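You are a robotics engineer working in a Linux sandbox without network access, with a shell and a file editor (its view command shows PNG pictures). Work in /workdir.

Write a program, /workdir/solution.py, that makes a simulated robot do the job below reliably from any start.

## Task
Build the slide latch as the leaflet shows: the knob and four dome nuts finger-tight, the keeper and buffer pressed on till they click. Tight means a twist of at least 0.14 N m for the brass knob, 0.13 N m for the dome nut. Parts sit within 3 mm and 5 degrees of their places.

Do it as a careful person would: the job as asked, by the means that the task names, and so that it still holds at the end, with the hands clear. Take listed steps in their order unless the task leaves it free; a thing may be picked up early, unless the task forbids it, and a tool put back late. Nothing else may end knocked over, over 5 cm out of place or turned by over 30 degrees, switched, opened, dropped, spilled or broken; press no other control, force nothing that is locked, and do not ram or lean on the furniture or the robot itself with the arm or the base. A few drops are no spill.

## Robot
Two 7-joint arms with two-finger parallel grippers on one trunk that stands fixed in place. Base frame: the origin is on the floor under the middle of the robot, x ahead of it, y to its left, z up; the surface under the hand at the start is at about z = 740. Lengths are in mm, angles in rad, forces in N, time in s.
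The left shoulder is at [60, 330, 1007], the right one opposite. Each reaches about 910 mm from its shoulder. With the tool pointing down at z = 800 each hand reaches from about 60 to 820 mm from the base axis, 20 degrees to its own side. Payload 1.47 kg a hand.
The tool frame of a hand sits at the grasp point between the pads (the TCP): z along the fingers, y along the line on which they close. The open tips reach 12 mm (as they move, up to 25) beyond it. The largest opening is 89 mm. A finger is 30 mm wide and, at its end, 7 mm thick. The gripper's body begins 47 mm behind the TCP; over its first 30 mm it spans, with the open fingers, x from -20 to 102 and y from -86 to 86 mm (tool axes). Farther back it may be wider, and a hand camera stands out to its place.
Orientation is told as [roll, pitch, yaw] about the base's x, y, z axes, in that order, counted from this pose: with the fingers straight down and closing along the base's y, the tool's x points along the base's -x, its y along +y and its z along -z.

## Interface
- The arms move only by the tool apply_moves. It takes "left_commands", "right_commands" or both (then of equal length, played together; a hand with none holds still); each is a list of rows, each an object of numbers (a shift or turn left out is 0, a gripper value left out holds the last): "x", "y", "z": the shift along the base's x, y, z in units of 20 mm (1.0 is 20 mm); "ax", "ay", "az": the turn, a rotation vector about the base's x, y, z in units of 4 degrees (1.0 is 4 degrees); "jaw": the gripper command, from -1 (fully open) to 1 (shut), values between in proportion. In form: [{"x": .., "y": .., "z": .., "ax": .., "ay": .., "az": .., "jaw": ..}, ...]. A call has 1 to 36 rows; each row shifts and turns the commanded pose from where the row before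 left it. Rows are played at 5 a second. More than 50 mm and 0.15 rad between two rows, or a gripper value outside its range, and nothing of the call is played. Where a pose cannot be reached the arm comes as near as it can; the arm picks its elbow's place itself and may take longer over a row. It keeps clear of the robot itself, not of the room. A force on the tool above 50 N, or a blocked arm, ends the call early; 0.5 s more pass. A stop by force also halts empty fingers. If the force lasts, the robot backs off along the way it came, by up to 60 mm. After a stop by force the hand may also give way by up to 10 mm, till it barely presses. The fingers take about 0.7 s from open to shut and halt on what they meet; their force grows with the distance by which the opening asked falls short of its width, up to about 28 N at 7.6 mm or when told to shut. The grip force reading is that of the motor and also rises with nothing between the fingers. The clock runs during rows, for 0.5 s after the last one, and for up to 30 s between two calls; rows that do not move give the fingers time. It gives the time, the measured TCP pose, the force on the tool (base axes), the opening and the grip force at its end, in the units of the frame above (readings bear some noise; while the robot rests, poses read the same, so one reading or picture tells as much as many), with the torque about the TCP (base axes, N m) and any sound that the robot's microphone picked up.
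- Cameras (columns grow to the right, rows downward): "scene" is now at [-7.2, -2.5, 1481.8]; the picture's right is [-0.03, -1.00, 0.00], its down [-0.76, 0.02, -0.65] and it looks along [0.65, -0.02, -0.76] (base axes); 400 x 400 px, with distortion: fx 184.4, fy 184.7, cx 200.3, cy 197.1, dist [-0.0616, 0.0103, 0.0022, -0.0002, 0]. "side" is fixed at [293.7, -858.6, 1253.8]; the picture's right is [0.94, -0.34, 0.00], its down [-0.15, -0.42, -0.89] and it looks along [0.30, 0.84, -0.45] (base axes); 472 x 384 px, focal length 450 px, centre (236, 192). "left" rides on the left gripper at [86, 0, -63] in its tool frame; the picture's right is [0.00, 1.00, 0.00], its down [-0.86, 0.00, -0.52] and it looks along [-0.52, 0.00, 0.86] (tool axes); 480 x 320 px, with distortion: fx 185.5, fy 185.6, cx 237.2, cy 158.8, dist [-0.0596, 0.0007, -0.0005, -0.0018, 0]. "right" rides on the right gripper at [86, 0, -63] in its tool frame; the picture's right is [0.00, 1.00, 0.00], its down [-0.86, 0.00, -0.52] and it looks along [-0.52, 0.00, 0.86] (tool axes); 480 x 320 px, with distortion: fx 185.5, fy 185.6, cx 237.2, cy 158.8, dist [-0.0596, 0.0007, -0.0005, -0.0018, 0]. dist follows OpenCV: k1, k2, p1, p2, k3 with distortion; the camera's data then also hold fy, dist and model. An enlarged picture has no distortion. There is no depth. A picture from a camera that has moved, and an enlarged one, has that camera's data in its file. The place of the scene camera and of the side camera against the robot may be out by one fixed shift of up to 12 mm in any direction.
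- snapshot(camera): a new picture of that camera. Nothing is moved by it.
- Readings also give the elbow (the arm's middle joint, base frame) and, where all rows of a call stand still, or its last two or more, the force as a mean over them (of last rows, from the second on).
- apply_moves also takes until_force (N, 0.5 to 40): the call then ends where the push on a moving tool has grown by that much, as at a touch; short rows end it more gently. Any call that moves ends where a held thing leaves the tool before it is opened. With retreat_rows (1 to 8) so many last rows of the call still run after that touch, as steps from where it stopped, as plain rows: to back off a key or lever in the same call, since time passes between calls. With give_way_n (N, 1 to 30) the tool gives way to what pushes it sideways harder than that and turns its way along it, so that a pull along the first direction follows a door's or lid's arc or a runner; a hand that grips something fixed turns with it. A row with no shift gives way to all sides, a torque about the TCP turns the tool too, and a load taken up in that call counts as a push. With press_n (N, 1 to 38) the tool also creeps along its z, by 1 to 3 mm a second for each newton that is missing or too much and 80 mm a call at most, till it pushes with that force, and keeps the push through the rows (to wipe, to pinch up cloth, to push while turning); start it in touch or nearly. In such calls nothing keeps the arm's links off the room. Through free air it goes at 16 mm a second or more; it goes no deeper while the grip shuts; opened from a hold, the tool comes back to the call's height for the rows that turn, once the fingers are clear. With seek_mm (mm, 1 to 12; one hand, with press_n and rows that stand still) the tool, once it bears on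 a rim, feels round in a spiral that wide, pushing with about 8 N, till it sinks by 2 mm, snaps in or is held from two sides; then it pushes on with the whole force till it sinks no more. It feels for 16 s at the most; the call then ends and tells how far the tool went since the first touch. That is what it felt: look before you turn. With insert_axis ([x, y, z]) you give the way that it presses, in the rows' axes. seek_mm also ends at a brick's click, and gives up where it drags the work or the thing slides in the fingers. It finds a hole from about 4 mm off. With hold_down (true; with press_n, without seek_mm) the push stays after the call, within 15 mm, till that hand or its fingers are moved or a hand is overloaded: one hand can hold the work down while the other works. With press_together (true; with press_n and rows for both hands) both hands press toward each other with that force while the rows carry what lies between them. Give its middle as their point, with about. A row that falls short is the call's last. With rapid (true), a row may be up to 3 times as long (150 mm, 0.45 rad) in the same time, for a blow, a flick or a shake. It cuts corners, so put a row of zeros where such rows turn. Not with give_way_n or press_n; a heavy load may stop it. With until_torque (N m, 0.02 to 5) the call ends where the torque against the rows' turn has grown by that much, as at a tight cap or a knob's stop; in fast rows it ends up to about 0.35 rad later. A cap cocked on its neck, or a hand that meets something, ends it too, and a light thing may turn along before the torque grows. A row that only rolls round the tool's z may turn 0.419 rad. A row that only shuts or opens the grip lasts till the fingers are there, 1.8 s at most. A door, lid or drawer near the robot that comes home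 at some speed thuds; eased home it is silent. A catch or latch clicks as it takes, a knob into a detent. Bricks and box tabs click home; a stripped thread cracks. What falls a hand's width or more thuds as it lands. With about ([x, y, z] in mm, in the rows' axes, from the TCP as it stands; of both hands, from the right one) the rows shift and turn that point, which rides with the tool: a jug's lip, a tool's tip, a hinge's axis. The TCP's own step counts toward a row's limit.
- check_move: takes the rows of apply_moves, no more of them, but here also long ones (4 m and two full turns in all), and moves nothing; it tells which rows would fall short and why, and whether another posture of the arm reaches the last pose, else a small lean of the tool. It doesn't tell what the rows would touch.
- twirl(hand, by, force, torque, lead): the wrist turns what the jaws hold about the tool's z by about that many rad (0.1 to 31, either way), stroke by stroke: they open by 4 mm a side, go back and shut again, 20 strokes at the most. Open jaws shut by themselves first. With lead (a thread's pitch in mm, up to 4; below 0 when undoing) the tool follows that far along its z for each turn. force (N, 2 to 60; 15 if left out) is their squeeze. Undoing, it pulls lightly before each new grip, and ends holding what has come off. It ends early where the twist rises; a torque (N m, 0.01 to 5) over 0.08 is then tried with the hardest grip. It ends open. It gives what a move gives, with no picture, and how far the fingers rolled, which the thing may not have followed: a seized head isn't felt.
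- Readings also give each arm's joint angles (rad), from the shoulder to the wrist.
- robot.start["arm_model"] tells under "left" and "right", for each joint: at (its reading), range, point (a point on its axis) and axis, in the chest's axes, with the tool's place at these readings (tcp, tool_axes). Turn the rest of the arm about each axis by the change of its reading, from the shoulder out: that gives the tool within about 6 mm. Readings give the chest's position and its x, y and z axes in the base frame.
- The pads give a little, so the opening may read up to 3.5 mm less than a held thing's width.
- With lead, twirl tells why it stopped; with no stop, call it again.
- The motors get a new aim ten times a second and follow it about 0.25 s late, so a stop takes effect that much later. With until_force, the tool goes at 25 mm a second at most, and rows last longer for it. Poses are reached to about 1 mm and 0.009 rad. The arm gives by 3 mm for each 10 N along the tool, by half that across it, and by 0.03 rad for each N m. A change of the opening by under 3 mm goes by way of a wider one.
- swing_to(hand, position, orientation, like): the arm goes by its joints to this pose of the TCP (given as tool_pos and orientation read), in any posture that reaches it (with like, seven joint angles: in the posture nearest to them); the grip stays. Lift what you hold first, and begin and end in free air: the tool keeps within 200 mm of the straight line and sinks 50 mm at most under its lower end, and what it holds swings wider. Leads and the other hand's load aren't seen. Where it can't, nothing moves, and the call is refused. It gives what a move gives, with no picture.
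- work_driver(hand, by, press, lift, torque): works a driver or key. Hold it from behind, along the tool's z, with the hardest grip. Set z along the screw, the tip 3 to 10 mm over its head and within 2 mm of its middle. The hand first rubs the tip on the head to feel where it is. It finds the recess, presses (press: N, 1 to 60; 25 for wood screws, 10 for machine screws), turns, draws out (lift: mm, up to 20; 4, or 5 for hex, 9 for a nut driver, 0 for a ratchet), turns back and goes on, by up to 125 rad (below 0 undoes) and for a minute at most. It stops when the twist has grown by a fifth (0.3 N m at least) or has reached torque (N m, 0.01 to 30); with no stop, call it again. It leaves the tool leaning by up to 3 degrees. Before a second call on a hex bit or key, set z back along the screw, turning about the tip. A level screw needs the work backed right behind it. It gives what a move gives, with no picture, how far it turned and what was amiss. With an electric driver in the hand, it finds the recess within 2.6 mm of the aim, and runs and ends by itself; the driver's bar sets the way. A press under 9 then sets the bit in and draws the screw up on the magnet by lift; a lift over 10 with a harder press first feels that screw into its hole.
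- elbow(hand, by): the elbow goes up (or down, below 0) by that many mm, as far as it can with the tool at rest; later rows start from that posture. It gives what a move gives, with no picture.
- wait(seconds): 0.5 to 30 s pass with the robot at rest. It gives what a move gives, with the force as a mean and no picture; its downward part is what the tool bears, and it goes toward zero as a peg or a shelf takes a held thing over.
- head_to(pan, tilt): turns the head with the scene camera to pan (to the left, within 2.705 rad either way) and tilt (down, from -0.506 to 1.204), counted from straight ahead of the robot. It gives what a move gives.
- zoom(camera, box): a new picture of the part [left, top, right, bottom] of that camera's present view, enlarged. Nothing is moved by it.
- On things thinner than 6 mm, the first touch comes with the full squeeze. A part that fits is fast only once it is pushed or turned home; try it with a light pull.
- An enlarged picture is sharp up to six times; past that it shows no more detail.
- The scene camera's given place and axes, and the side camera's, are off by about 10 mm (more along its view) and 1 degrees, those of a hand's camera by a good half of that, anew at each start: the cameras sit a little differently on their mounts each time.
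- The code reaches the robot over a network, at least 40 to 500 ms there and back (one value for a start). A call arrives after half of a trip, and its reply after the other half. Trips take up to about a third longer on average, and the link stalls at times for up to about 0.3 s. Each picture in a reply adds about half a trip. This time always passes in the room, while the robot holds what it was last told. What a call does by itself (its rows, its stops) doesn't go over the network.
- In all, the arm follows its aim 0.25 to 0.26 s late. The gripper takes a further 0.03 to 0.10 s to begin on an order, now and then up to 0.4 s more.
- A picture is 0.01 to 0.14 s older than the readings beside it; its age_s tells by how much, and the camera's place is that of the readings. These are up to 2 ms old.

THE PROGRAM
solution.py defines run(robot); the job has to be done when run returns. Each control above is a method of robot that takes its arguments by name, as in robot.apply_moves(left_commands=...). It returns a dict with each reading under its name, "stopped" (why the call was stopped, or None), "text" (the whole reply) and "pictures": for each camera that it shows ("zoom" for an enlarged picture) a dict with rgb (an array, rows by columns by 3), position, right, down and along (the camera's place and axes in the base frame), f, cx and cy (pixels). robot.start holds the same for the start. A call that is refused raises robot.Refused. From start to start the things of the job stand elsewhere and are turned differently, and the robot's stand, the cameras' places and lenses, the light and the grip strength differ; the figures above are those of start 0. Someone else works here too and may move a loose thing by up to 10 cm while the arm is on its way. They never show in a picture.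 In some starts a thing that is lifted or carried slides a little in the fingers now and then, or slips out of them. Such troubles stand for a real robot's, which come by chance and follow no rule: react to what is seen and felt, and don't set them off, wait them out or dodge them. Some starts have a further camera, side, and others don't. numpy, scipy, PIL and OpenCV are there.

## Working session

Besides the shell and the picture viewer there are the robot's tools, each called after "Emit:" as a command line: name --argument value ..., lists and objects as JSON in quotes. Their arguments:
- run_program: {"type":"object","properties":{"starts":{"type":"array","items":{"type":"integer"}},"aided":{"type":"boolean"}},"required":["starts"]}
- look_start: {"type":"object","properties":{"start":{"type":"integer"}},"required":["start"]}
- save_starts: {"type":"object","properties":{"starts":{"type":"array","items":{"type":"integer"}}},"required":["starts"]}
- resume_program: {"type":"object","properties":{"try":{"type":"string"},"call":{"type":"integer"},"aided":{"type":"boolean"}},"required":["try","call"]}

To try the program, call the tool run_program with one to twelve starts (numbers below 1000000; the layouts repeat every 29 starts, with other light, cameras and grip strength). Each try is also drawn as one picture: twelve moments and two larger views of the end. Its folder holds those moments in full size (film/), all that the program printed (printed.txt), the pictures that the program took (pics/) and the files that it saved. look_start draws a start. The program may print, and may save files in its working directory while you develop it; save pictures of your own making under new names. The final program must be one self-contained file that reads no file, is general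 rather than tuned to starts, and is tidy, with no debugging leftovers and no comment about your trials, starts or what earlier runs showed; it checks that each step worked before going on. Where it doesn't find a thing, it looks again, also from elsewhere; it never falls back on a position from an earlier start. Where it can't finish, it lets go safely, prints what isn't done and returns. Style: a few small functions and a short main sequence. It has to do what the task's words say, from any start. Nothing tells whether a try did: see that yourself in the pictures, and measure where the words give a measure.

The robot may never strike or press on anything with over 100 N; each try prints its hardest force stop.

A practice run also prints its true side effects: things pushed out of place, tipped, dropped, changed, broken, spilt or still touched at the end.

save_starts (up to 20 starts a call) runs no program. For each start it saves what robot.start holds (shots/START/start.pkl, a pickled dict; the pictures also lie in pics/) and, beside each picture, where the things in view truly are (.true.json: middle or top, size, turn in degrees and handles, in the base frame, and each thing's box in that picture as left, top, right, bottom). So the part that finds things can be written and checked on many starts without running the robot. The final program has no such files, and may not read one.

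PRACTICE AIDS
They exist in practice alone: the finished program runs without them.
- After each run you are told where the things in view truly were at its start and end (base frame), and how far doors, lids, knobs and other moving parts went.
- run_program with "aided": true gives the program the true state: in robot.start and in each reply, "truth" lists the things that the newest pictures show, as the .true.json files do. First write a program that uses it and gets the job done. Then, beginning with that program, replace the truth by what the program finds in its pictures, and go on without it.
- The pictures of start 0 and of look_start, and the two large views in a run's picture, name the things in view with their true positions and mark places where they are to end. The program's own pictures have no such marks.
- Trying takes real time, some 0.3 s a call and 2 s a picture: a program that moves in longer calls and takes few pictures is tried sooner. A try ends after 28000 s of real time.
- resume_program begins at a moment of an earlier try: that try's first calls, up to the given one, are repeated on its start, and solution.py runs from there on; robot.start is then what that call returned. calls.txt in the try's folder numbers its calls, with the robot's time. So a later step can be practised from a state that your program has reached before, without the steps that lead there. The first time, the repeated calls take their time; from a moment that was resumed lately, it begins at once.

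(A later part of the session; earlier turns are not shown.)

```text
truly, at the start (base frame, mm): nylon liner middle [832.0, 167.0, 748.0], turned -57.0 degrees; bolt guide middle [724.0, 111.0, 751.0], turned 57.0 degrees; nylon liner middle [641.0, 16.0, 748.0], turned -76.0 degrees; bolt guide middle [615.0, 93.0, 751.0], turned 152.0 degrees; slide bar middle [814.0, -107.0, 748.0], turned 103.0 degrees; brass knob middle [641.0, -146.0, 760.0], turned 44.0 degrees; dome nut middle [594.0, -339.0, 749.0], turned -156.0 degrees; dome nut middle [598.0, -67.0, 749.0], turned -158.0 degrees; dome nut middle [526.0, -180.0, 749.0], turned -43.0 degrees; dome nut middle [551.0, -92.0, 749.0], turned -98.0 degrees; brass keeper middle [747.0, -336.0, 751.0], turned 112.0 degrees; rubber buffer middle [562.0, -247.0, 749.0], turned 86.0 degrees; cracked wheel middle [645.0, 280.0, 751.0], turned -90.0 degrees; combination spanner middle [560.0, 445.0, 757.0], turned -90.0 degrees
truly, at the end (base frame, mm): nylon liner middle [725.0, -175.0, 780.0], turned -90.0 degrees; bolt guide middle [725.0, -175.0, 786.0], turned 90.0 degrees; nylon liner middle [725.0, -85.0, 780.0], turned -90.0 degrees; bolt guide middle [725.0, -85.0, 786.0], turned 90.0 degrees; slide bar middle [725.0, -130.0, 785.0], turned 90.0 degrees; brass knob middle [641.0, -146.0, 760.0], turned 44.0 degrees; dome nut middle [338.0, -479.0, 977.0], turned -149.0 degrees; dome nut middle [481.0, -65.0, 749.0], turned -125.0 degrees; dome nut middle [520.0, -65.0, 749.0], turned -30.0 degrees; dome nut middle [753.0, -85.0, 813.0], turned -173.0 degrees; brass keeper middle [747.0, -336.0, 751.0], turned 112.0 degrees; rubber buffer middle [562.0, -247.0, 749.0], turned 86.0 degrees; combination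 spanner middle [560.0, 445.0, 757.0], turned -90.0 degrees; spanner rest middle [560.0, 445.0, 747.0], turned -90.0 degrees; scrap tray middle [570.0, 670.0, 754.0], turned -90.0 degrees; axle nut middle [720.0, 455.0, 826.0], turned -90.0 degrees
 [-0.07  8.03  0.11]
[309]   lower 4 [ 0.23 -0.27  6.94] [-0.2 -0.1  0.6] []
[310]   turned [-0.01 -0.23  6.84] [-3.  -3.1  5.1]
[311]   pull False 5.1
Trouble: the right hand did not get where it should (stopped in row 5 (right hand): the held thing left the tool; the commanded pose is now the measured one).
[319]   spot dome nut right [ 526.47 -180.48] 0.84 [ 0.36 -1.65] 0.07 tilt 0.18 cost 1.2
[322]   spot dome nut right [ 526.75 -180.3 ] 0.81 [0.28 0.18] -0.08 tilt 0.18 cost 1.2
[328]   taken 17.2 24.1 0.92 [-0.92  0.5  -0.25] [-0.14 -0.41 -0.11]
[331]   in hand 0.85 0.92 [ 0.69 -0.01  0.54] [-0.12 93.45  0.09]
Trouble: the dome nut cannot be put down as it is held.
[332]   aside [520.   -65.03]
[335]   in hand 0.92 0.92 [ 0.11 -0.01 -0.03] [-0.17 12.79  0.1 ]
[345]   spot dome nut right [598.11 -67.79] 0.8 [-0.48 -0.08] -0.22 tilt 0.18 cost 1.2
[348]   spot dome nut right [598.9  -67.14] 0.75 [0.79 0.65] -0.22 tilt 0.18 cost 1.2
[356]   taken 17.2 24.0 0.84 [-1.35  0.47  0.39] [ 0.25 -0.01  0.68]
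[359]   in hand 0.83 0.84 [ 0.05 -0.04 -0.01] [-0.07  4.69  0.16]
[368]   lower 4 [ 1.53  0.4  12.23] [1.1 0.  0.9] []
[369]   turned [ 1.8  -0.36 12.22] [-1.2 -1.   4.2]
[370]   pull False 4.2
[374]   in hand 0.51 0.84 [-0.02  0.03  4.55] [ 0.01  0.16 -0.02]
[377]   in hand 0.53 0.84 [ 0.01 -0.02 -0.19] [0.   2.01 0.06]
[381]   lower 4 [1.8  0.03 8.73] [ 1.8 -0.5  1.4] []
[382]   turned [ 2.13 -0.55  7.74] [ 2.3 -2.2  4.6]
[383]   pull False 4.6
[387]   in hand 0.53 0.84 [ 0.03 -0.03 -0.21] [0.05 2.22 0.08]
[390]   lower 4 [0.72 0.4  9.55] [1.8 0.  0.6] []
[391]   turned [ 1.99 -0.51  8.14] [ 2.8 -1.   1.9]
[392]   pull False 1.9
Trouble: the dome nut does not go onto its seat.
[393]   aside [480.   -65.03]
[396]   in hand 0.47 0.84 [-0.02 -0.01 -0.13] [ 0.02 -1.04 -0.  ]
[406]   spot dome nut right [ 596.02 -342.97] 0.79 [ 3.21 -6.79] 0.41 tilt 0.18 cost 1.2
[409]   spot dome nut right [ 594.15 -339.24] 0.71 [-1.87  3.73] -0.07 tilt 0.18 cost 1.2
[412]   spot dome nut right [ 594.03 -339.23] 0.81 [-0.12  0.01] 0.07 tilt 0.18 cost 1.2
[418]   taken 17.0 24.1 0.84 [-0.91  0.41  0.48] [-0.29 -0.05  0.59]
[421]   in hand 0.82 0.84 [ 0.12 -0.06 -0.11] [ 0.08 13.94  0.03]
[430]   lower 4 [ 0.13 -0.47 12.07] [ 0.6 -1.2  2. ] []
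[431]   turned [ 0.41  0.09 11.56] [-1.  -0.9  3.1]
[432]   pull False 3.1
[436]   in hand 0.47 0.84 [-0.69 -0.07  1.96] [  -0.   -100.9     0.02]
Trouble: the dome nut sits askew in the fingers.
giving up
calls 437 pictures 94 real s 1016

start 8: the program ran to its end; ended at 912 s after 504 calls; force stops 0; side effects: none; picture: runs/025_start8/film.png
truly, at the start (base frame, mm): nylon liner middle [514.0, 166.0, 748.0], turned 0.0 degrees; bolt guide middle [680.0, -159.0, 751.0], turned -20.0 degrees; nylon liner middle [362.0, 234.0, 748.0], turned -174.0 degrees; bolt guide middle [676.0, 172.0, 751.0], turned 101.0 degrees; slide bar middle [491.0, -16.0, 748.0], turned 68.0 degrees; brass knob middle [602.0, -310.0, 760.0], turned -109.0 degrees; dome nut middle [398.0, -141.0, 749.0], turned 148.0 degrees; dome nut middle [380.0, -296.0, 749.0], turned 91.0 degrees; dome nut middle [336.0, 28.0, 749.0], turned -163.0 degrees; dome nut middle [444.0, -203.0, 749.0], turned -81.0 degrees; brass keeper middle [516.0, -334.0, 751.0], turned -7.0 degrees; rubber buffer middle [349.0, -51.0, 749.0], turned -109.0 degrees; cracked wheel middle [495.0, 280.0, 751.0], turned -90.0 degrees; axle nut middle [570.0, 391.0, 826.0], turned -90.0 degrees; cheek plate middle [570.0, 423.0, 818.0], turned -90.0 degrees; axle nut middle [570.0, 455.0, 826.0], turned -90.0 degrees
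truly, at the end (base frame, mm): nylon liner middle [575.0, -175.0, 780.0], turned -90.0 degrees; bolt guide middle [576.0, -85.0, 786.0], turned -91.0 degrees; nylon liner middle [576.0, -85.0, 780.0], turned -90.0 degrees; bolt guide middle [575.0, -175.0, 786.0], turned 90.0 degrees; slide bar middle [575.0, -131.0, 785.0], turned 89.0 degrees; brass knob middle [575.0, -131.0, 807.0], turned -127.0 degrees; dome nut middle [547.0, -85.0, 806.0], turned -118.0 degrees; dome nut middle [603.0, -85.0, 806.0], turned -139.0 degrees; dome nut middle [603.0, -175.0, 806.0], turned -81.0 degrees; dome nut middle [547.0, -175.0, 806.0], turned 43.0 degrees; brass keeper middle [575.0, -238.0, 786.0], turned -90.0 degrees; rubber buffer middle [575.0, -14.0, 784.0], turned -82.0 degrees; combination spanner middle [410.0, 445.0, 757.0], turned -90.0 degrees; spanner rest middle [410.0, 445.0, 747.0], turned -90.0 degrees; axle nut middle [570.0, 455.0, 826.0], turned -90.0 degrees; cheek plate middle [570.0, 423.0, 818.0], turned -90.0 degrees
ter 4.64 turns
[393]   seen 0.92 [-0.37 -0.11 -0.17] [ 1.11  0.25 12.27]
[393] STEP knob [ 574.96 -129.83] t 723.5
[396]   bar 0.44 [ 0.39 -1.19  0.  ]
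[399]   spot knob right [ 602.36 -310.14] 0.94 [0.63 0.45] 0.0 tilt 0 cost 0.6
[402]   spot knob right [ 602.11 -309.93] 0.92 [-0.26  0.21] 0.0 tilt 0 cost 0.6
[408]   taken 29.5 27.8 0.84 [ 0.32 -0.11  0.84] [ 0.77 -0.01  0.84]
[411]   in hand 0.86 0.84 [ 0.15 -0.04 -0.08] [ 0.46  7.05 -0.  ]
[418]   lower 4 [0.26 0.02 5.82] [-0.8  0.   0.5] []
[419]   turned [ 0.42 -0.02  5.62] [-0.6 -0.3  3.9]
[420]   pull True 3.9
[424]   strokes right 0 240
[429]     stroke 0 29.2 [0.3 1.5 0.5] [0.24 0.12 0.49]
[431]     stroke 1 29.4 [-0.2 -0.6  0.4] [0.04 0.22 0.79]
[433]     stroke 2 29.6 [-0.5  0.3  1. ] [ 0.34 -0.58  0.29]
[435]     stroke 3 29.0 [-0.9  0.1 -0.2] [-0.26 -0.08 -0.21]
[437]     stroke 4 29.8 [-0.2 -1.2  0.1] [ 0.64 -0.18  1.29]
[439]     stroke 5 29.5 [ 0.4 -1.3 -0.2] [-0.06  0.92  0.29]
[441]     stroke 6 29.4 [1.  0.4 0.2] [-0.06 -0.28  0.19]
[443]     stroke 7 29.4 [ 0.2 -0.1  1.5] [-0.66  0.32 -0.41]
[448]   creep 0.89 [0.02 0.27 0.23 0.35] 29.4
[449]   tight after 4.81 turns
[452]   seen 0.79 [0.17 0.28 0.21] [ 2.15  2.37 -0.14]
[452] STEP buffer [574.92 -13.83] t 838.9
[455]   spot buffer right [348.97 -51.41] 0.9 [0.05 0.02] 0.0 tilt 0 cost 0.4
[458]   spot buffer right [348.78 -51.32] 0.93 [-0.2   0.09] 0.0 tilt 0 cost 0.4
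[463]   taken 19.5 28.2 0.93 [-0.36 -0.28  0.2 ] [-0.28 -0.22  0.2 ]
[466]   in hand 0.91 0.93 [-0.14  0.03 -0.05] [ -0.01 -15.29  -0.  ]
[469]   lower 5 [0.95 0.52 9.39] [-0.1 -0.1  0.4] []
[470]   lower 9 [0.89 0.42 8.89] [-0.5 -0.6 -0.1] []
[471]   lower 12 [0.19 0.42 7.39] [ 0.  -1.8  0.5] []
[472]   seek stopped in row 1 (right hand): it sank and bears again, or is held from two sides; the commanded pose is now the measured one
[473]   pull True 1.1
[477]   seen 0.94 [-0.24 -0.12 -0.08] [ 3.31 -2.38 -0.05]
[477] STEP keeper [ 575.   -237.83] t 873.4
[480]   spot keeper right [ 515.59 -333.65] 0.94 [0.27 0.47] -0.01 tilt 0 cost 0.5
[483]   spot keeper right [ 515.46 -333.79] 0.82 [-0.13 -0.15] -0.0 tilt 0 cost 0.5
[489]   taken 34.2 28.2 0.69 [ 0.2  -0.31  0.11] [0.06 0.33 0.12]
[492]   in hand 0.95 0.69 [0.05 0.04 0.39] [-0.15  8.19 -0.58]
[495]   lower 5 [-0.05 -0.25  0.86] [ 0.3  0.2 -1.4] []
[496]   lower 9 [ 0.   -0.01 -0.34] [ 1.3  1.8 -4.1] ['snap']
[497]   pull True 0.0
[503]   seen 0.82 [-0.34  0.18 -0.76] [-1.91 -4.89 -1.81]
calls 504 pictures 80 real s 1364

start 9: the program ran to its end; ended at 570 s after 364 calls; force stops 0; side effects: sl nut0 is still touched; picture: runs/025_start9/film.png
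truly, at the start (base frame, mm): nylon liner middle [753.0, 88.0, 748.0], turned -51.0 degrees; bolt guide middle [545.0, 281.0, 751.0], turned 22.0 degrees; nylon liner middle [458.0, -5.0, 748.0], turned -59.0 degrees; bolt guide middle [764.0, 273.0, 751.0], turned -46.0 degrees; slide bar middle [551.0, 108.0, 748.0], turned 127.0 degrees; brass knob middle [865.0, -217.0, 760.0], turned 124.0 degrees; dome nut middle [431.0, -154.0, 749.0], turned -29.0 degrees; dome nut middle [649.0, -270.0, 749.0], turned -146.0 degrees; dome nut middle [458.0, -326.0, 749.0], turned 156.0 degrees; dome nut middle [759.0, -183.0, 749.0], turned 137.0 degrees; brass keeper middle [587.0, -48.0, 751.0], turned -24.0 degrees; rubber buffer middle [514.0, -80.0, 749.0], turned 24.0 degrees; cracked wheel middle [595.0, 380.0, 751.0], turned -90.0 degrees
truly, at the end (base frame, mm): nylon liner middle [675.0, -75.0, 780.0], turned -90.0 degrees; bolt guide middle [676.0, 15.0, 786.0], turned 90.0 degrees; nylon liner middle [675.0, 15.0, 780.0], turned -90.0 degrees; bolt guide middle [676.0, -75.0, 786.0], turned -89.0 degrees; slide bar middle [676.0, -28.0, 785.0], turned 90.0 degrees; brass knob middle [865.0, -217.0, 760.0], turned 124.0 degrees; dome nut middle [339.0, 479.0, 977.0], turned 90.0 degrees; dome nut middle [649.0, -270.0, 749.0], turned -146.0 degrees; dome nut middle [703.0, 15.0, 813.0], turned 51.0 degrees; dome nut middle [759.0, -183.0, 749.0], turned 137.0 degrees; brass keeper middle [587.0, -48.0, 751.0], turned -24.0 degrees; rubber buffer middle [514.0, -80.0, 749.0], turned 24.0 degrees; combination spanner middle [510.0, 545.0, 757.0], turned -90.0 degrees; spanner rest middle [510.0, 545.0, 747.0], turned -90.0 degrees; cracked wheel middle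 [595.0, 380.0, 751.0], turned -90.0 degrees; axle nut middle [670.0, 491.0, 826.0], turned -90.0 degrees
in hand 0.9 0.79 [0.13 0.01 0.21] [-0.   18.6  -0.01]
[222]   lower 4 [0.31 0.32 7.49] [0.9 0.1 0.6] []
[223]   turned [0.27 0.18 7.5 ] [-1.9 -1.2  4.1]
[224]   pull False 4.1
Trouble: the right hand did not get where it should (stopped in row 5 (right hand): the held thing left the tool; the commanded pose is now the measured one).
[238]   spot dome nut right [ 430.85 -153.37] 0.84 [-0.07  0.02] -0.06 tilt 0.12 cost 1.0
[241]   spot dome nut right [ 431.26 -153.49] 0.84 [ 0.4  -0.12] -0.01 tilt 0.12 cost 1.0
[251]   taken 17.3 27.9 0.71 [-0.18 -0.29 -0.24] [-0.54  0.84 -0.29]
[254]   in hand 0.78 0.71 [ 0.01  0.04 -0.03] [-0.02  3.06 -0.01]
[263]   lower 4 [ 0.65  0.43 14.2 ] [-1.2  0.6  1.3] []
[264]   turned [ 1.4   0.35 14.2 ] [-1.4 -1.1  4.2]
[265]   pull False 4.2
[269]   in hand 0.67 0.71 [-0.01 -0.   -0.17] [-0.02  1.61 -0.02]
[272]   lower 4 [ 0.38  0.18 14.18] [0.  0.6 0.5] []
[273]   turned [ 0.61 -0.05 13.98] [0.  0.1 3.6]
[274]   pull False 3.6
[278]   in hand 0.61 0.71 [ 0.01  0.01 -0.14] [-0.    1.5   0.05]
[280]   lower 4 [ 0.11 -0.07 14.41] [0.9 0.6 1.6] []
[281]   turned [ 0.23 -0.2  14.11] [1.4 0.5 3.3]
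[282]   pull False 3.3
Trouble: the dome nut does not go onto its seat.
[283]   aside [520.   -14.93]
[286]   in hand 0.57 0.71 [-0.01  0.03  2.53] [ 0.06 -2.97 -0.03]
[289]   in hand 0.61 0.71 [-0.01  0.03 -0.01] [ 0.03 -1.44 -0.02]
[304]   spot dome nut left [521.94 -17.7 ] 0.76 [ 0.48 -1.81] 0.16 tilt 0.06 cost 0.9
[307]   spot dome nut left [522.16 -17.73] 0.77 [ 0.21 -0.04] -0.02 tilt 0.06 cost 0.9
[313]   taken 17.1 27.9 0.79 [ 0.1  -0.32 -0.85] [-0.1  -0.25 -0.86]
[316]   in hand 0.82 0.79 [ 0.04 -0.04  0.12] [-0.19 10.31  0.03]
[325]   lower 4 [ 0.86  0.01 14.96] [-0.3  0.1  1.8] []
[326]   turned [ 1.03 -0.23 14.86] [-2.2  0.8  6.1]
[327]   pull False 6.1
Trouble: the dome nut cannot be put down as it is held.
[328]   aside [520.   -14.93]
[331]   in hand 0.45 0.79 [ 0.01 -0.02 -0.07] [ 0.03  4.04 -0.01]
[342]   spot dome nut left [519.69 -16.06] 0.83 [-0.79  0.58] -0.09 tilt 0.06 cost 0.9
[345]   spot dome nut left [519.76 -16.28] 0.84 [ 0.06 -0.22] -0.0 tilt 0.06 cost 0.9
[351]   taken 17.0 28.7 0.75 [ 0.34 -0.48 -0.03] [-0.04  0.07 -0.06]
[354]   in hand 0.95 0.75 [ 0.09 -0.   -0.04] [ 0.1  16.42 -0.  ]
[360]   lower 4 [ 0.55  0.03 14.32] [0.  0.2 0.9] []
[361]   turned [ 0.77 -0.26 14.12] [-2.5  1.4  4.7]
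[362]   pull False 4.7
Trouble: the dome nut cannot be put down as it is held.
giving up
calls 364 pictures 72 real s 873

start 10: the program ran to its end; ended at 472 s after 274 calls; force stops 0; side effects: none; picture: runs/025_start10/film.png
truly, at the start (base frame, mm): nylon liner middle [666.0, -36.0, 748.0], turned -107.0 degrees; bolt guide middle [425.0, 180.0, 751.0], turned 80.0 degrees; nylon liner middle [587.0, 251.0, 748.0], turned -153.0 degrees; bolt guide middle [531.0, 170.0, 751.0], turned -27.0 degrees; slide bar middle [449.0, -9.0, 748.0], turned 41.0 degrees; brass knob middle [334.0, -192.0, 760.0], turned 73.0 degrees; dome nut middle [408.0, -196.0, 749.0], turned 142.0 degrees; dome nut middle [454.0, -175.0, 749.0], turned -159.0 degrees; dome nut middle [639.0, -364.0, 749.0], turned -12.0 degrees; dome nut middle [679.0, -326.0, 749.0], turned -169.0 degrees; brass keeper middle [466.0, -283.0, 751.0], turned -63.0 degrees; rubber buffer middle [693.0, 41.0, 749.0], turned 151.0 degrees; cracked wheel middle [495.0, 330.0, 751.0], turned -90.0 degrees; leaflet middle [849.0, -164.0, 873.0], turned -85.0 degrees; axle nut middle [570.0, 441.0, 826.0], turned -90.0 degrees
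truly, at the end (base frame, mm): nylon liner middle [575.0, -124.0, 780.0], turned -90.0 degrees; bolt guide middle [575.0, -35.0, 786.0], turned 90.0 degrees; nylon liner middle [575.0, -35.0, 780.0], turned -90.0 degrees; bolt guide middle [583.0, 115.0, 752.0], turned 11.0 degrees; slide bar middle [575.0, -80.0, 785.0], turned 90.0 degrees; brass knob middle [334.0, -192.0, 760.0], turned 73.0 degrees; dome nut middle [408.0, -196.0, 749.0], turned 142.0 degrees; dome nut middle [454.0, -175.0, 749.0], turned -159.0 degrees; dome nut middle [639.0, -364.0, 749.0], turned -12.0 degrees; dome nut middle [679.0, -326.0, 749.0], turned -169.0 degrees; brass keeper middle [466.0, -283.0, 751.0], turned -63.0 degrees; rubber buffer middle [693.0, 41.0, 749.0], turned 151.0 degrees; combination spanner middle [410.0, 495.0, 757.0], turned -90.0 degrees; spanner rest middle [410.0, 495.0, 747.0], turned -90.0 degrees; axle nut middle [570.0, 505.0, 826.0], turned -90.0 degrees; axle nut middle [570.0, 441.0, 826.0], turned -90.0 degrees
36] 0.95 [-0.2   0.14] 0.0 tilt 0.06 cost 1.4
[126]   taken 24.0 27.7 0.94 [0.21 0.17 0.94] [0.09 0.12 0.94]
[129]   in hand 0.87 0.94 [-0.19  0.04  2.58] [ -0.29 -10.68  -0.46]
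[132]   in hand 0.9 0.94 [-0.09 -0.03 -0.04] [-0.23 -2.14 -0.2 ]
[139]   lower 5 [0.42 0.48 0.33] [-0.9 -0.7  1.4] []
[143]   seen 0.97 [ 0.71  0.56 -0.15] [-0.72 -2.19 -6.78]
[143] STEP slide bar [574.98 -79.96] t 243.4
[146]   spot slide bar right [448.88  -9.67] 0.61 [-0.08 -1.57] 0.01 tilt 0 cost 0.4
[149]   spot slide bar right [448.62  -8.22] 0.67 [-0.26  1.46] 0.0 tilt 0 cost 0.4
[156]   taken 22.0 28.0 0.67 [-0.76  0.18 -0.3 ] [-0.18  0.24 -0.3 ]
[159]   in hand 0.81 0.67 [-0.   -0.06  0.47] [-0.05  3.09 -1.85]
[163]   lower 5 [-0.58 -0.17 -0.5 ] [-0.4  0.1 -1.1] []
[167]   seen 0.78 [-0.2  -0.14 -0.88] [0.69 0.09 1.18]
[167] STEP guide [574.9  -34.96] t 276.4
[171]   spot guide left [530.85 169.56] 0.82 [ 0.24 -1.24] -0.0 tilt 0 cost 1.2
[174]   spot guide left [530.75 169.72] 0.82 [-0.1   0.16] -0.0 tilt 0 cost 1.2
[181]   taken 24.1 27.9 0.85 [ 0.28  0.12 -0.81] [ 0.36 -0.28 -0.81]
Trouble: the left hand did not get where it should (stopped in row 12 (left hand): the held thing left the tool; the commanded pose is now the measured one).
[189]   spot guide left [425.56 180.11] 0.87 [ 0.54 -0.29] 0.0 tilt 0.06 cost 3.0
[192]   spot guide left [425.26 179.92] 0.87 [-0.3  -0.19] -0.0 tilt 0.06 cost 3.0
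[199]   taken 24.2 27.3 0.83 [-1.08  0.21 -0.45] [-0.15  0.82 -0.39]
[202]   in hand 0.79 0.83 [ 0.11 -0.05  0.21] [ 0.09 10.89 -0.4 ]
[208]   lower 5 [ 0.45  0.36 21.88] [ 0.1 -1.2 -2.8] []
[209]   seek stopped in row 1 (left hand): it sank and bears again, or is held from two sides; the commanded pose is now the measured one
[210]   lower 5 [-0.24 -0.46  0.19] [ 0.2  0.2 -1.4] []
[214]   seen 0.87 [-0.17 -0.45 -0.28] [-0.19  0.5   5.97]
[214] STEP guide [ 575.06 -124.96] t 349.6
[228]   spot guide right [581.63 115.84] 0.46 [-1.3   0.58] -0.02 tilt 0 cost 0.7
Trouble: the guide is not where it was.
[241]   spot guide right [581.65 115.56] 0.46 [-1.21 -0.25] -0.01 tilt 0 cost 0.7
Trouble: the guide is not where it was.
[256]   spot guide right [581.67 115.77] 0.46 [-1.5   0.41] -0.02 tilt 0 cost 0.7
Trouble: the guide is not where it was.
[270]   spot guide right [581.52 115.61] 0.5 [-1.11  0.21] 0.01 tilt 0 cost 0.7
[273]   spot guide right [581.66 115.79] 0.45 [0.14 0.18] 0.0 tilt 0 cost 0.7
Trouble: the guide is not where it was.
giving up
calls 274 pictures 62 real s 636

start 11: the program ran to its end; ended at 668 s after 390 calls; force stops 0; side effects: none; picture: runs/025_start11/film.png
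truly, at the start (base frame, mm): nylon liner middle [410.0, -128.0, 748.0], turned -90.0 degrees; bolt guide middle [600.0, 315.0, 751.0], turned -123.0 degrees; nylon liner middle [412.0, 132.0, 748.0], turned -20.0 degrees; bolt guide middle [424.0, 334.0, 751.0], turned -160.0 degrees; slide bar middle [460.0, 24.0, 748.0], turned 161.0 degrees; brass knob middle [484.0, -238.0, 760.0], turned 72.0 degrees; dome nut middle [545.0, -50.0, 749.0], turned -104.0 degrees; dome nut middle [524.0, -134.0, 749.0], turned -174.0 degrees; dome nut middle [610.0, -154.0, 749.0], turned 95.0 degrees; dome nut middle [585.0, -309.0, 749.0], turned 74.0 degrees; brass keeper middle [698.0, -189.0, 751.0], turned 143.0 degrees; rubber buffer middle [497.0, 191.0, 749.0], turned 70.0 degrees
truly, at the end (base frame, mm): nylon liner middle [625.0, -26.0, 780.0], turned -90.0 degrees; bolt guide middle [625.0, -25.0, 786.0], turned -90.0 degrees; nylon liner middle [625.0, 65.0, 780.0], turned 90.0 degrees; bolt guide middle [625.0, 65.0, 786.0], turned -90.0 degrees; slide bar middle [626.0, 21.0, 785.0], turned 90.0 degrees; brass knob middle [484.0, -238.0, 760.0], turned 72.0 degrees; dome nut middle [653.0, 65.0, 806.0], turned 19.0 degrees; dome nut middle [597.0, 65.0, 813.0], turned -63.0 degrees; dome nut middle [609.0, -152.0, 749.0], turned 99.0 degrees; dome nut middle [653.0, -25.0, 806.0], turned -136.0 degrees; brass keeper middle [698.0, -189.0, 751.0], turned 143.0 degrees; rubber buffer middle [497.0, 191.0, 749.0], turned 70.0 degrees; combination spanner middle [460.0, 595.0, 757.0], turned -90.0 degrees; spanner rest middle [460.0, 595.0, 747.0], turned -90.0 degrees; cracked wheel middle [545.0, 430.0, 751.0], turned -90.0 degrees; axle nut middle [620.0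, 541.0, 826.0], turned -90.0 degrees
7  0.  ] [-0.55 -0.09  0.  ]
[275]   in hand 0.81 0.75 [ 0.04 -0.01 -0.02] [0.06 9.04 0.03]
[280]   lower 4 [0.2  0.27 7.46] [-0.4  0.   0. ] []
[281]   turned [0.48 0.14 7.26] [-1.2 -1.3  3.2]
[282]   pull True 3.2
[284]   strokes right 0 180
[291]     stroke 0 17.1 [-2.3 -1.4  0.5] [ 0.06 -0.1  -0.06]
[293]     stroke 1 16.7 [ 2.7  2.8 -0.2] [ 0.06 -0.5   0.84]
[295]     stroke 2 17.0 [1.7 3.1 0.4] [ 0.26 -0.6   0.04]
[297]     stroke 3 16.8 [ 4.1  2.  -0.1] [ 0.16 -0.6  -0.36]
[299]     stroke 4 16.9 [-2.  -1.4  0. ] [ 0.26 -0.7  -0.16]
[301]     stroke 5 16.6 [-1.9 -1.6 -0.7] [-0.34  0.4  -0.96]
[303]     stroke 6 16.9 [ 2.6  2.7 -0.1] [-0.14 -0.5  -0.06]
[305]     stroke 7 17.3 [0.1 0.8 0.5] [-0.54  0.6  -0.96]
[307]     stroke 8 16.8 [1.4 0.8 1.1] [-0.44  0.3  -0.16]
[309]     stroke 9 16.8 [-2.6 -1.2  0. ] [ 0.46 -0.9  -0.46]
[313]   creep 0.84 [0.17 0.2  0.26] 17.1
[314]   tight after 4.64 turns
[317]   seen 0.9 [-0.48 -0.16 -0.08] [ 1.    1.81 16.92]
[317] STEP dome nut [597.11  65.14] t 552.2
[321]   spot dome nut right [ 523.7  -133.73] 0.91 [ 0.08 -0.63] -0.31 tilt 0 cost 0.5
[324]   spot dome nut right [ 524.01 -133.77] 0.76 [ 0.31 -0.04] 0.09 tilt 0 cost 0.5
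[330]   taken 16.7 27.7 0.68 [ 1.31 -0.43 -0.01] [ 0.73  0.46 -0.  ]
Trouble: the right hand did not get where it should (out of reach).
[332]   aside [495.08  10.06]
Trouble: the dome nut has left the fingers.
[348]   spot dome nut left [500.83  15.46] 0.9 [ 0.67 -2.61] -0.12 tilt 0 cost 0.4
[351]   spot dome nut left [500.84  15.81] 0.88 [0.01 0.35] -0.01 tilt 0 cost 0.4
[356]   taken 16.7 27.5 0.78 [ 0.26 -0.07 -0.4 ] [-0.15 -0.39 -0.4 ]
[359]   in hand 0.72 0.78 [ 0.51 -0.01  0.48] [ -0.06 104.47   0.04]
[362]   in hand 0.78 0.78 [0.   0.01 0.03] [-0.04  3.67  0.07]
[366]   lower 4 [-0.5   0.04  7.08] [ 0.2  0.6 -0.2] []
[367]   turned [-0.49  0.12  6.89] [-2.8  2.6  3.6]
[368]   pull False 3.6
Trouble: the left hand did not get where it should (stopped in row 5 (left hand): the held thing left the tool; the commanded pose is now the measured one).
[378]   spot dome nut right [ 609.63 -154.04] 0.84 [ 0.05 -0.38] 0.05 tilt 0 cost 1.4
[381]   spot dome nut right [ 609.55 -154.12] 0.87 [-0.08 -0.08] -0.04 tilt 0 cost 1.4
[388]   taken 17.2 28.1 0.92 [ 0.8  -0.37 -0.6 ] [ 0.23  0.15 -0.6 ]
Trouble: the right hand did not get where it should (stopped in row 9 (right hand): the held thing left the tool; the commanded pose is now the measured one).
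giving up
calls 390 pictures 72 real s 978

start 12: the program ran to its end; ended at 997 s after 510 calls; force stops 0; side effects: none; picture: runs/025_start12/film.png
truly, at the start (base frame, mm): nylon liner middle [757.0, 377.0, 748.0], turned -78.0 degrees; bolt guide middle [413.0, 290.0, 751.0], turned 118.0 degrees; nylon liner middle [661.0, 228.0, 748.0], turned 34.0 degrees; bolt guide middle [563.0, 232.0, 751.0], turned 109.0 degrees; slide bar middle [536.0, -67.0, 748.0], turned 74.0 degrees; brass knob middle [463.0, -220.0, 760.0], turned 118.0 degrees; dome nut middle [668.0, -221.0, 749.0], turned -135.0 degrees; dome nut middle [399.0, 75.0, 749.0], turned 108.0 degrees; dome nut middle [411.0, -197.0, 749.0], turned -67.0 degrees; dome nut middle [663.0, -157.0, 749.0], turned 108.0 degrees; brass keeper middle [599.0, -224.0, 751.0], turned -124.0 degrees; rubber buffer middle [479.0, 73.0, 749.0], turned -132.0 degrees; cracked wheel middle [545.0, 430.0, 751.0], turned -90.0 degrees
truly, at the end (base frame, mm): nylon liner middle [625.0, -25.0, 780.0], turned -91.0 degrees; bolt guide middle [625.0, -24.0, 786.0], turned 90.0 degrees; nylon liner middle [626.0, 65.0, 780.0], turned 90.0 degrees; bolt guide middle [625.0, 65.0, 786.0], turned 90.0 degrees; slide bar middle [625.0, 21.0, 785.0], turned 89.0 degrees; brass knob middle [625.0, 21.0, 807.0], turned -169.0 degrees; dome nut middle [597.0, 65.0, 806.0], turned 13.0 degrees; dome nut middle [653.0, 65.0, 806.0], turned -101.0 degrees; dome nut middle [653.0, -25.0, 806.0], turned 68.0 degrees; dome nut middle [597.0, -25.0, 806.0], turned 161.0 degrees; brass keeper middle [625.0, -88.0, 786.0], turned -90.0 degrees; rubber buffer middle [625.0, 136.0, 784.0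], turned 168.0 degrees; combination spanner middle [460.0, 595.0, 757.0], turned -90.0 degrees; spanner rest middle [460.0, 595.0, 747.0], turned -90.0 degrees; cracked wheel middle [545.0, 430.0, 751.0], turned -90.0 degrees; axle nut middle [620.0, 541.0, 826.0], turned -90.0 degrees
   seen 0.88 [-0.2  -0.1  -0.18] [ 1.25  1.42 17.49]
[395] STEP knob [625.01  20.06] t 772.1
[399]   bar 0.52 [0.45 1.62 0.  ]
[403]   spot knob right [ 462.79 -219.98] 0.89 [0.08 0.06] 0.0 tilt 0 cost 0.5
[406]   spot knob right [ 462.65 -219.71] 0.85 [-0.14  0.26] 0.0 tilt 0 cost 0.5
[412]   taken 29.6 27.7 0.9 [-0.02  0.05  0.54] [0.17 0.43 0.55]
[415]   in hand 0.83 0.9 [ 0.15 -0.01 -0.2 ] [-0.03  7.71  0.  ]
[417]   lower 4 [-0.04 -0.48  5.94] [-0.6 -0.6 -0.4] []
[418]   turned [ 0.06 -0.24  5.84] [-0.4 -0.4  3. ]
[419]   pull True 3.0
[423]   strokes left 0 240
[428]     stroke 0 29.9 [ 0.4 -0.4  0.3] [ 0.19  0.42 -0.12]
[430]     stroke 1 29.1 [ 0.6 -0.7  0.3] [ 0.39 -0.18 -0.62]
[432]     stroke 2 29.4 [-0.2 -0.3  0.6] [-0.71  0.12  0.18]
[434]     stroke 3 29.5 [-0.6  0.2  0.2] [-0.01  0.02  0.98]
[436]     stroke 4 29.3 [1.5 0.3 0.7] [-0.31  0.72  0.48]
[438]     stroke 5 29.5 [-1.1  0.2  0. ] [-0.21 -0.48 -0.42]
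[440]     stroke 6 29.7 [ 0.4 -0.7  1. ] [-0.91  0.22 -0.42]
[442]     stroke 7 29.6 [ 0.  -0.8 -0.9] [-0.01  0.22 -0.72]
[447]   creep 0.82 [-0.03  0.27  0.27  0.33] 29.6
[448]   tight after 4.8 turns
[451]   seen 0.92 [-0.08 -0.41  0.14] [ 2.39 -3.51  0.3 ]
[451] STEP buffer [625.   136.06] t 901.2
[455]   spot buffer left [478.36  73.41] 0.93 [-0.17  0.52] -0.0 tilt 0 cost 0.4
[458]   spot buffer left [478.39  73.33] 0.91 [ 0.03 -0.07] -0.0 tilt 0 cost 0.4
[463]   taken 19.6 28.2 0.82 [-0.5  -0.16  0.5 ] [0.46 0.17 0.5 ]
[466]   in hand 0.92 0.82 [-0.09 -0.01 -0.08] [ -0.11 -12.15   0.  ]
[468]   lower 5 [0.01 0.79 0.42] [0.3 1.  0.9] []
[469]   lower 9 [ 0.31  0.99 -0.38] [-3.9  2.7  8.1] ['snap']
[470]   pull False 8.1
[474]   in hand 0.91 0.82 [-0.03  0.   -0.01] [-0.02 -5.46 -0.  ]
[478]   lower 5 [0.31 0.76 0.53] [0.2 0.  0.8] []
[479]   lower 9 [ 0.11  1.06 -0.47] [-1.4  3.6 -0.3] ['snap']
[480]   pull True 0.0
[484]   seen 0.91 [ 0.11  0.3  -0.04] [ 1.78  0.17 -0.11]
[484] STEP keeper [625.02 -87.94] t 953.9
[488]   spot keeper right [ 598.9  -224.14] 0.84 [-0.66  0.58] 0.0 tilt 0 cost 0.4
[491]   spot keeper right [ 598.85 -224.04] 0.85 [-0.04  0.1 ] 0.0 tilt 0 cost 0.4
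[496]   taken 34.1 27.9 0.75 [ 0.48 -0.19 -0.59] [ 0.37 -0.08 -0.59]
[499]   in hand 0.9 0.75 [0.1  0.04 0.45] [-0.03  9.32  0.44]
[503]   lower 5 [ 0.19 -0.19  0.89] [ 0.8  0.1 -2.6] []
[504]   lower 9 [ 0.07  0.01 -0.21] [-0.1 -0.1 -3.4] ['snap']
[505]   pull True 0.0
[509]   seen 0.89 [-0.53  0.17 -0.54] [-2.75 -7.44 -1.49]
calls 510 pictures 87 real s 1437

start 13: the program ran to its end; ended at 480 s after 311 calls; force stops 0; side effects: sl nut2 is still touched; picture: runs/025_start13/film.png
truly, at the start (base frame, mm): nylon liner middle [440.0, -52.0, 748.0], turned 21.0 degrees; bolt guide middle [539.0, 136.0, 751.0], turned 173.0 degrees; nylon liner middle [761.0, 242.0, 748.0], turned -170.0 degrees; bolt guide middle [668.0, 286.0, 751.0], turned -48.0 degrees; slide bar middle [544.0, -38.0, 748.0], turned -67.0 degrees; brass knob middle [494.0, -198.0, 760.0], turned -175.0 degrees; dome nut middle [610.0, 140.0, 749.0], turned 126.0 degrees; dome nut middle [482.0, -302.0, 749.0], turned 64.0 degrees; dome nut middle [605.0, -218.0, 749.0], turned -163.0 degrees; dome nut middle [556.0, -251.0, 749.0], turned 123.0 degrees; brass keeper middle [766.0, -74.0, 751.0], turned 90.0 degrees; rubber buffer middle [468.0, 198.0, 749.0], turned -28.0 degrees; cracked wheel middle [595.0, 380.0, 751.0], turned -90.0 degrees
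truly, at the end (base frame, mm): nylon liner middle [675.0, 15.0, 780.0], turned 90.0 degrees; bolt guide middle [675.0, 15.0, 786.0], turned -90.0 degrees; nylon liner middle [675.0, -75.0, 780.0], turned -90.0 degrees; bolt guide middle [675.0, -75.0, 786.0], turned -90.0 degrees; slide bar middle [675.0, -31.0, 785.0], turned -90.0 degrees; brass knob middle [494.0, -198.0, 760.0], turned -175.0 degrees; dome nut middle [703.0, 15.0, 813.0], turned 97.0 degrees; dome nut middle [482.0, -302.0, 749.0], turned 64.0 degrees; dome nut middle [338.0, 479.0, 977.0], turned -30.0 degrees; dome nut middle [556.0, -251.0, 749.0], turned 123.0 degrees; brass keeper middle [766.0, -74.0, 751.0], turned 90.0 degrees; rubber buffer middle [468.0, 198.0, 749.0], turned -28.0 degrees; combination spanner middle [510.0, 545.0, 757.0], turned -90.0 degrees; spanner rest middle [510.0, 545.0, 747.0], turned -90.0 degrees; cracked wheel middle [595.0, 380.0, 751.0], turned -90.0 degrees; axle nut middle [670.0, 491.0, 826.0], turned -90.0 degrees
[ 0.23 -4.79 -3.19]
[173] STEP dome nut [703.02  14.85] t 281.5
[176]   spot dome nut left [610.41 139.6 ] 0.84 [0.42 0.62] 0.04 tilt 0.06 cost 1.0
[179]   spot dome nut left [610.31 139.34] 0.83 [-0.1  -0.26] -0.02 tilt 0.06 cost 1.0
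[184]   taken 17.2 25.4 0.79 [-1.15  0.1   0.88] [-0.35 -0.1   0.93]
[187]   in hand 0.75 0.79 [ 0.09 -0.12  0.66] [-0.17  5.67  0.11]
[191]   lower 4 [-0.28  0.03  6.88] [ 0.1 -0.3 -0.2] []
[192]   turned [-0.11  0.34  6.68] [-2.   2.7  3. ]
[193]   pull False 3.0
Trouble: the left hand did not get where it should (stopped in row 5 (left hand): the held thing left the tool; the commanded pose is now the measured one).
[202]   spot dome nut right [ 604.91 -218.28] 0.87 [ 0.06 -1.72] -0.21 tilt 0.12 cost 1.0
[205]   spot dome nut right [ 605.66 -218.75] 0.71 [ 0.75 -0.48] 0.08 tilt 0.12 cost 1.0
[211]   taken 17.1 24.9 0.91 [-0.66 -0.08  0.21] [-0.22 -0.4   0.26]
[214]   in hand 0.87 0.91 [ 0.1  -0.02 -0.13] [-0.11 17.24  0.07]
[223]   lower 4 [-0.36  0.19 12.69] [ 0.6 -0.5  1.2] []
[224]   turned [-0.29  0.37 12.69] [-2.1 -0.1  4.6]
[225]   pull False 4.6
Trouble: the dome nut cannot be put down as it is held.
[226]   aside [520.   -15.06]
[229]   in hand 0.51 0.91 [0.69 0.   3.37] [-0.   96.27  0.  ]
[232]   in hand 0.53 0.91 [1.03 0.04 0.37] [-0.01 99.99 -0.02]
[235]   in hand 0.45 0.91 [ 0.01 -0.01  0.02] [0.01 0.21 0.  ]
[250]   spot dome nut left [519.06 -17.44] 0.81 [-1.24 -2.46] 0.0 tilt 0.06 cost 0.9
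[253]   spot dome nut left [519.13 -17.42] 0.72 [0.07 0.02] -0.07 tilt 0.06 cost 0.9
[259]   taken 17.1 24.5 0.87 [-0.28 -0.14  0.13] [-0.4   0.51  0.12]
[262]   in hand 0.85 0.87 [ 0.13 -0.03  0.08] [-0.06 17.14  0.07]
[271]   lower 4 [ 0.8   0.5  12.56] [ 0.  -0.5  1.7] []
[272]   turned [ 1.13 -0.2  12.55] [ 0.2 -0.8  3.7]
[273]   pull False 3.7
Trouble: the dome nut cannot be put down as it is held.
[274]   aside [520.   -15.06]
[277]   in hand 0.58 0.87 [ 0.01 -0.02  0.17] [-0.03 -0.56  0.02]
[287]   spot dome nut left [517.96 -15.94] 0.73 [-2.8  -0.09] 0.01 tilt 0.06 cost 0.9
[290]   spot dome nut left [516.83 -15.06] 0.91 [-1.13  0.88] 0.07 tilt 0.06 cost 0.9
[296]   taken 17.1 25.0 0.79 [-0.36 -0.1   0.23] [-0.55 -0.03  0.22]
[299]   in hand 0.75 0.79 [ 0.12  0.02 -0.12] [-0.   14.18  0.04]
[307]   lower 4 [ 1.1   0.14 14.06] [0.8 0.3 2.5] []
[308]   turned [ 1.15 -0.67 13.75] [-0.7 -0.9  1.8]
[309]   pull False 1.8
Trouble: the dome nut cannot be put down as it is held.
giving up
calls 311 pictures 66 real s 713
```

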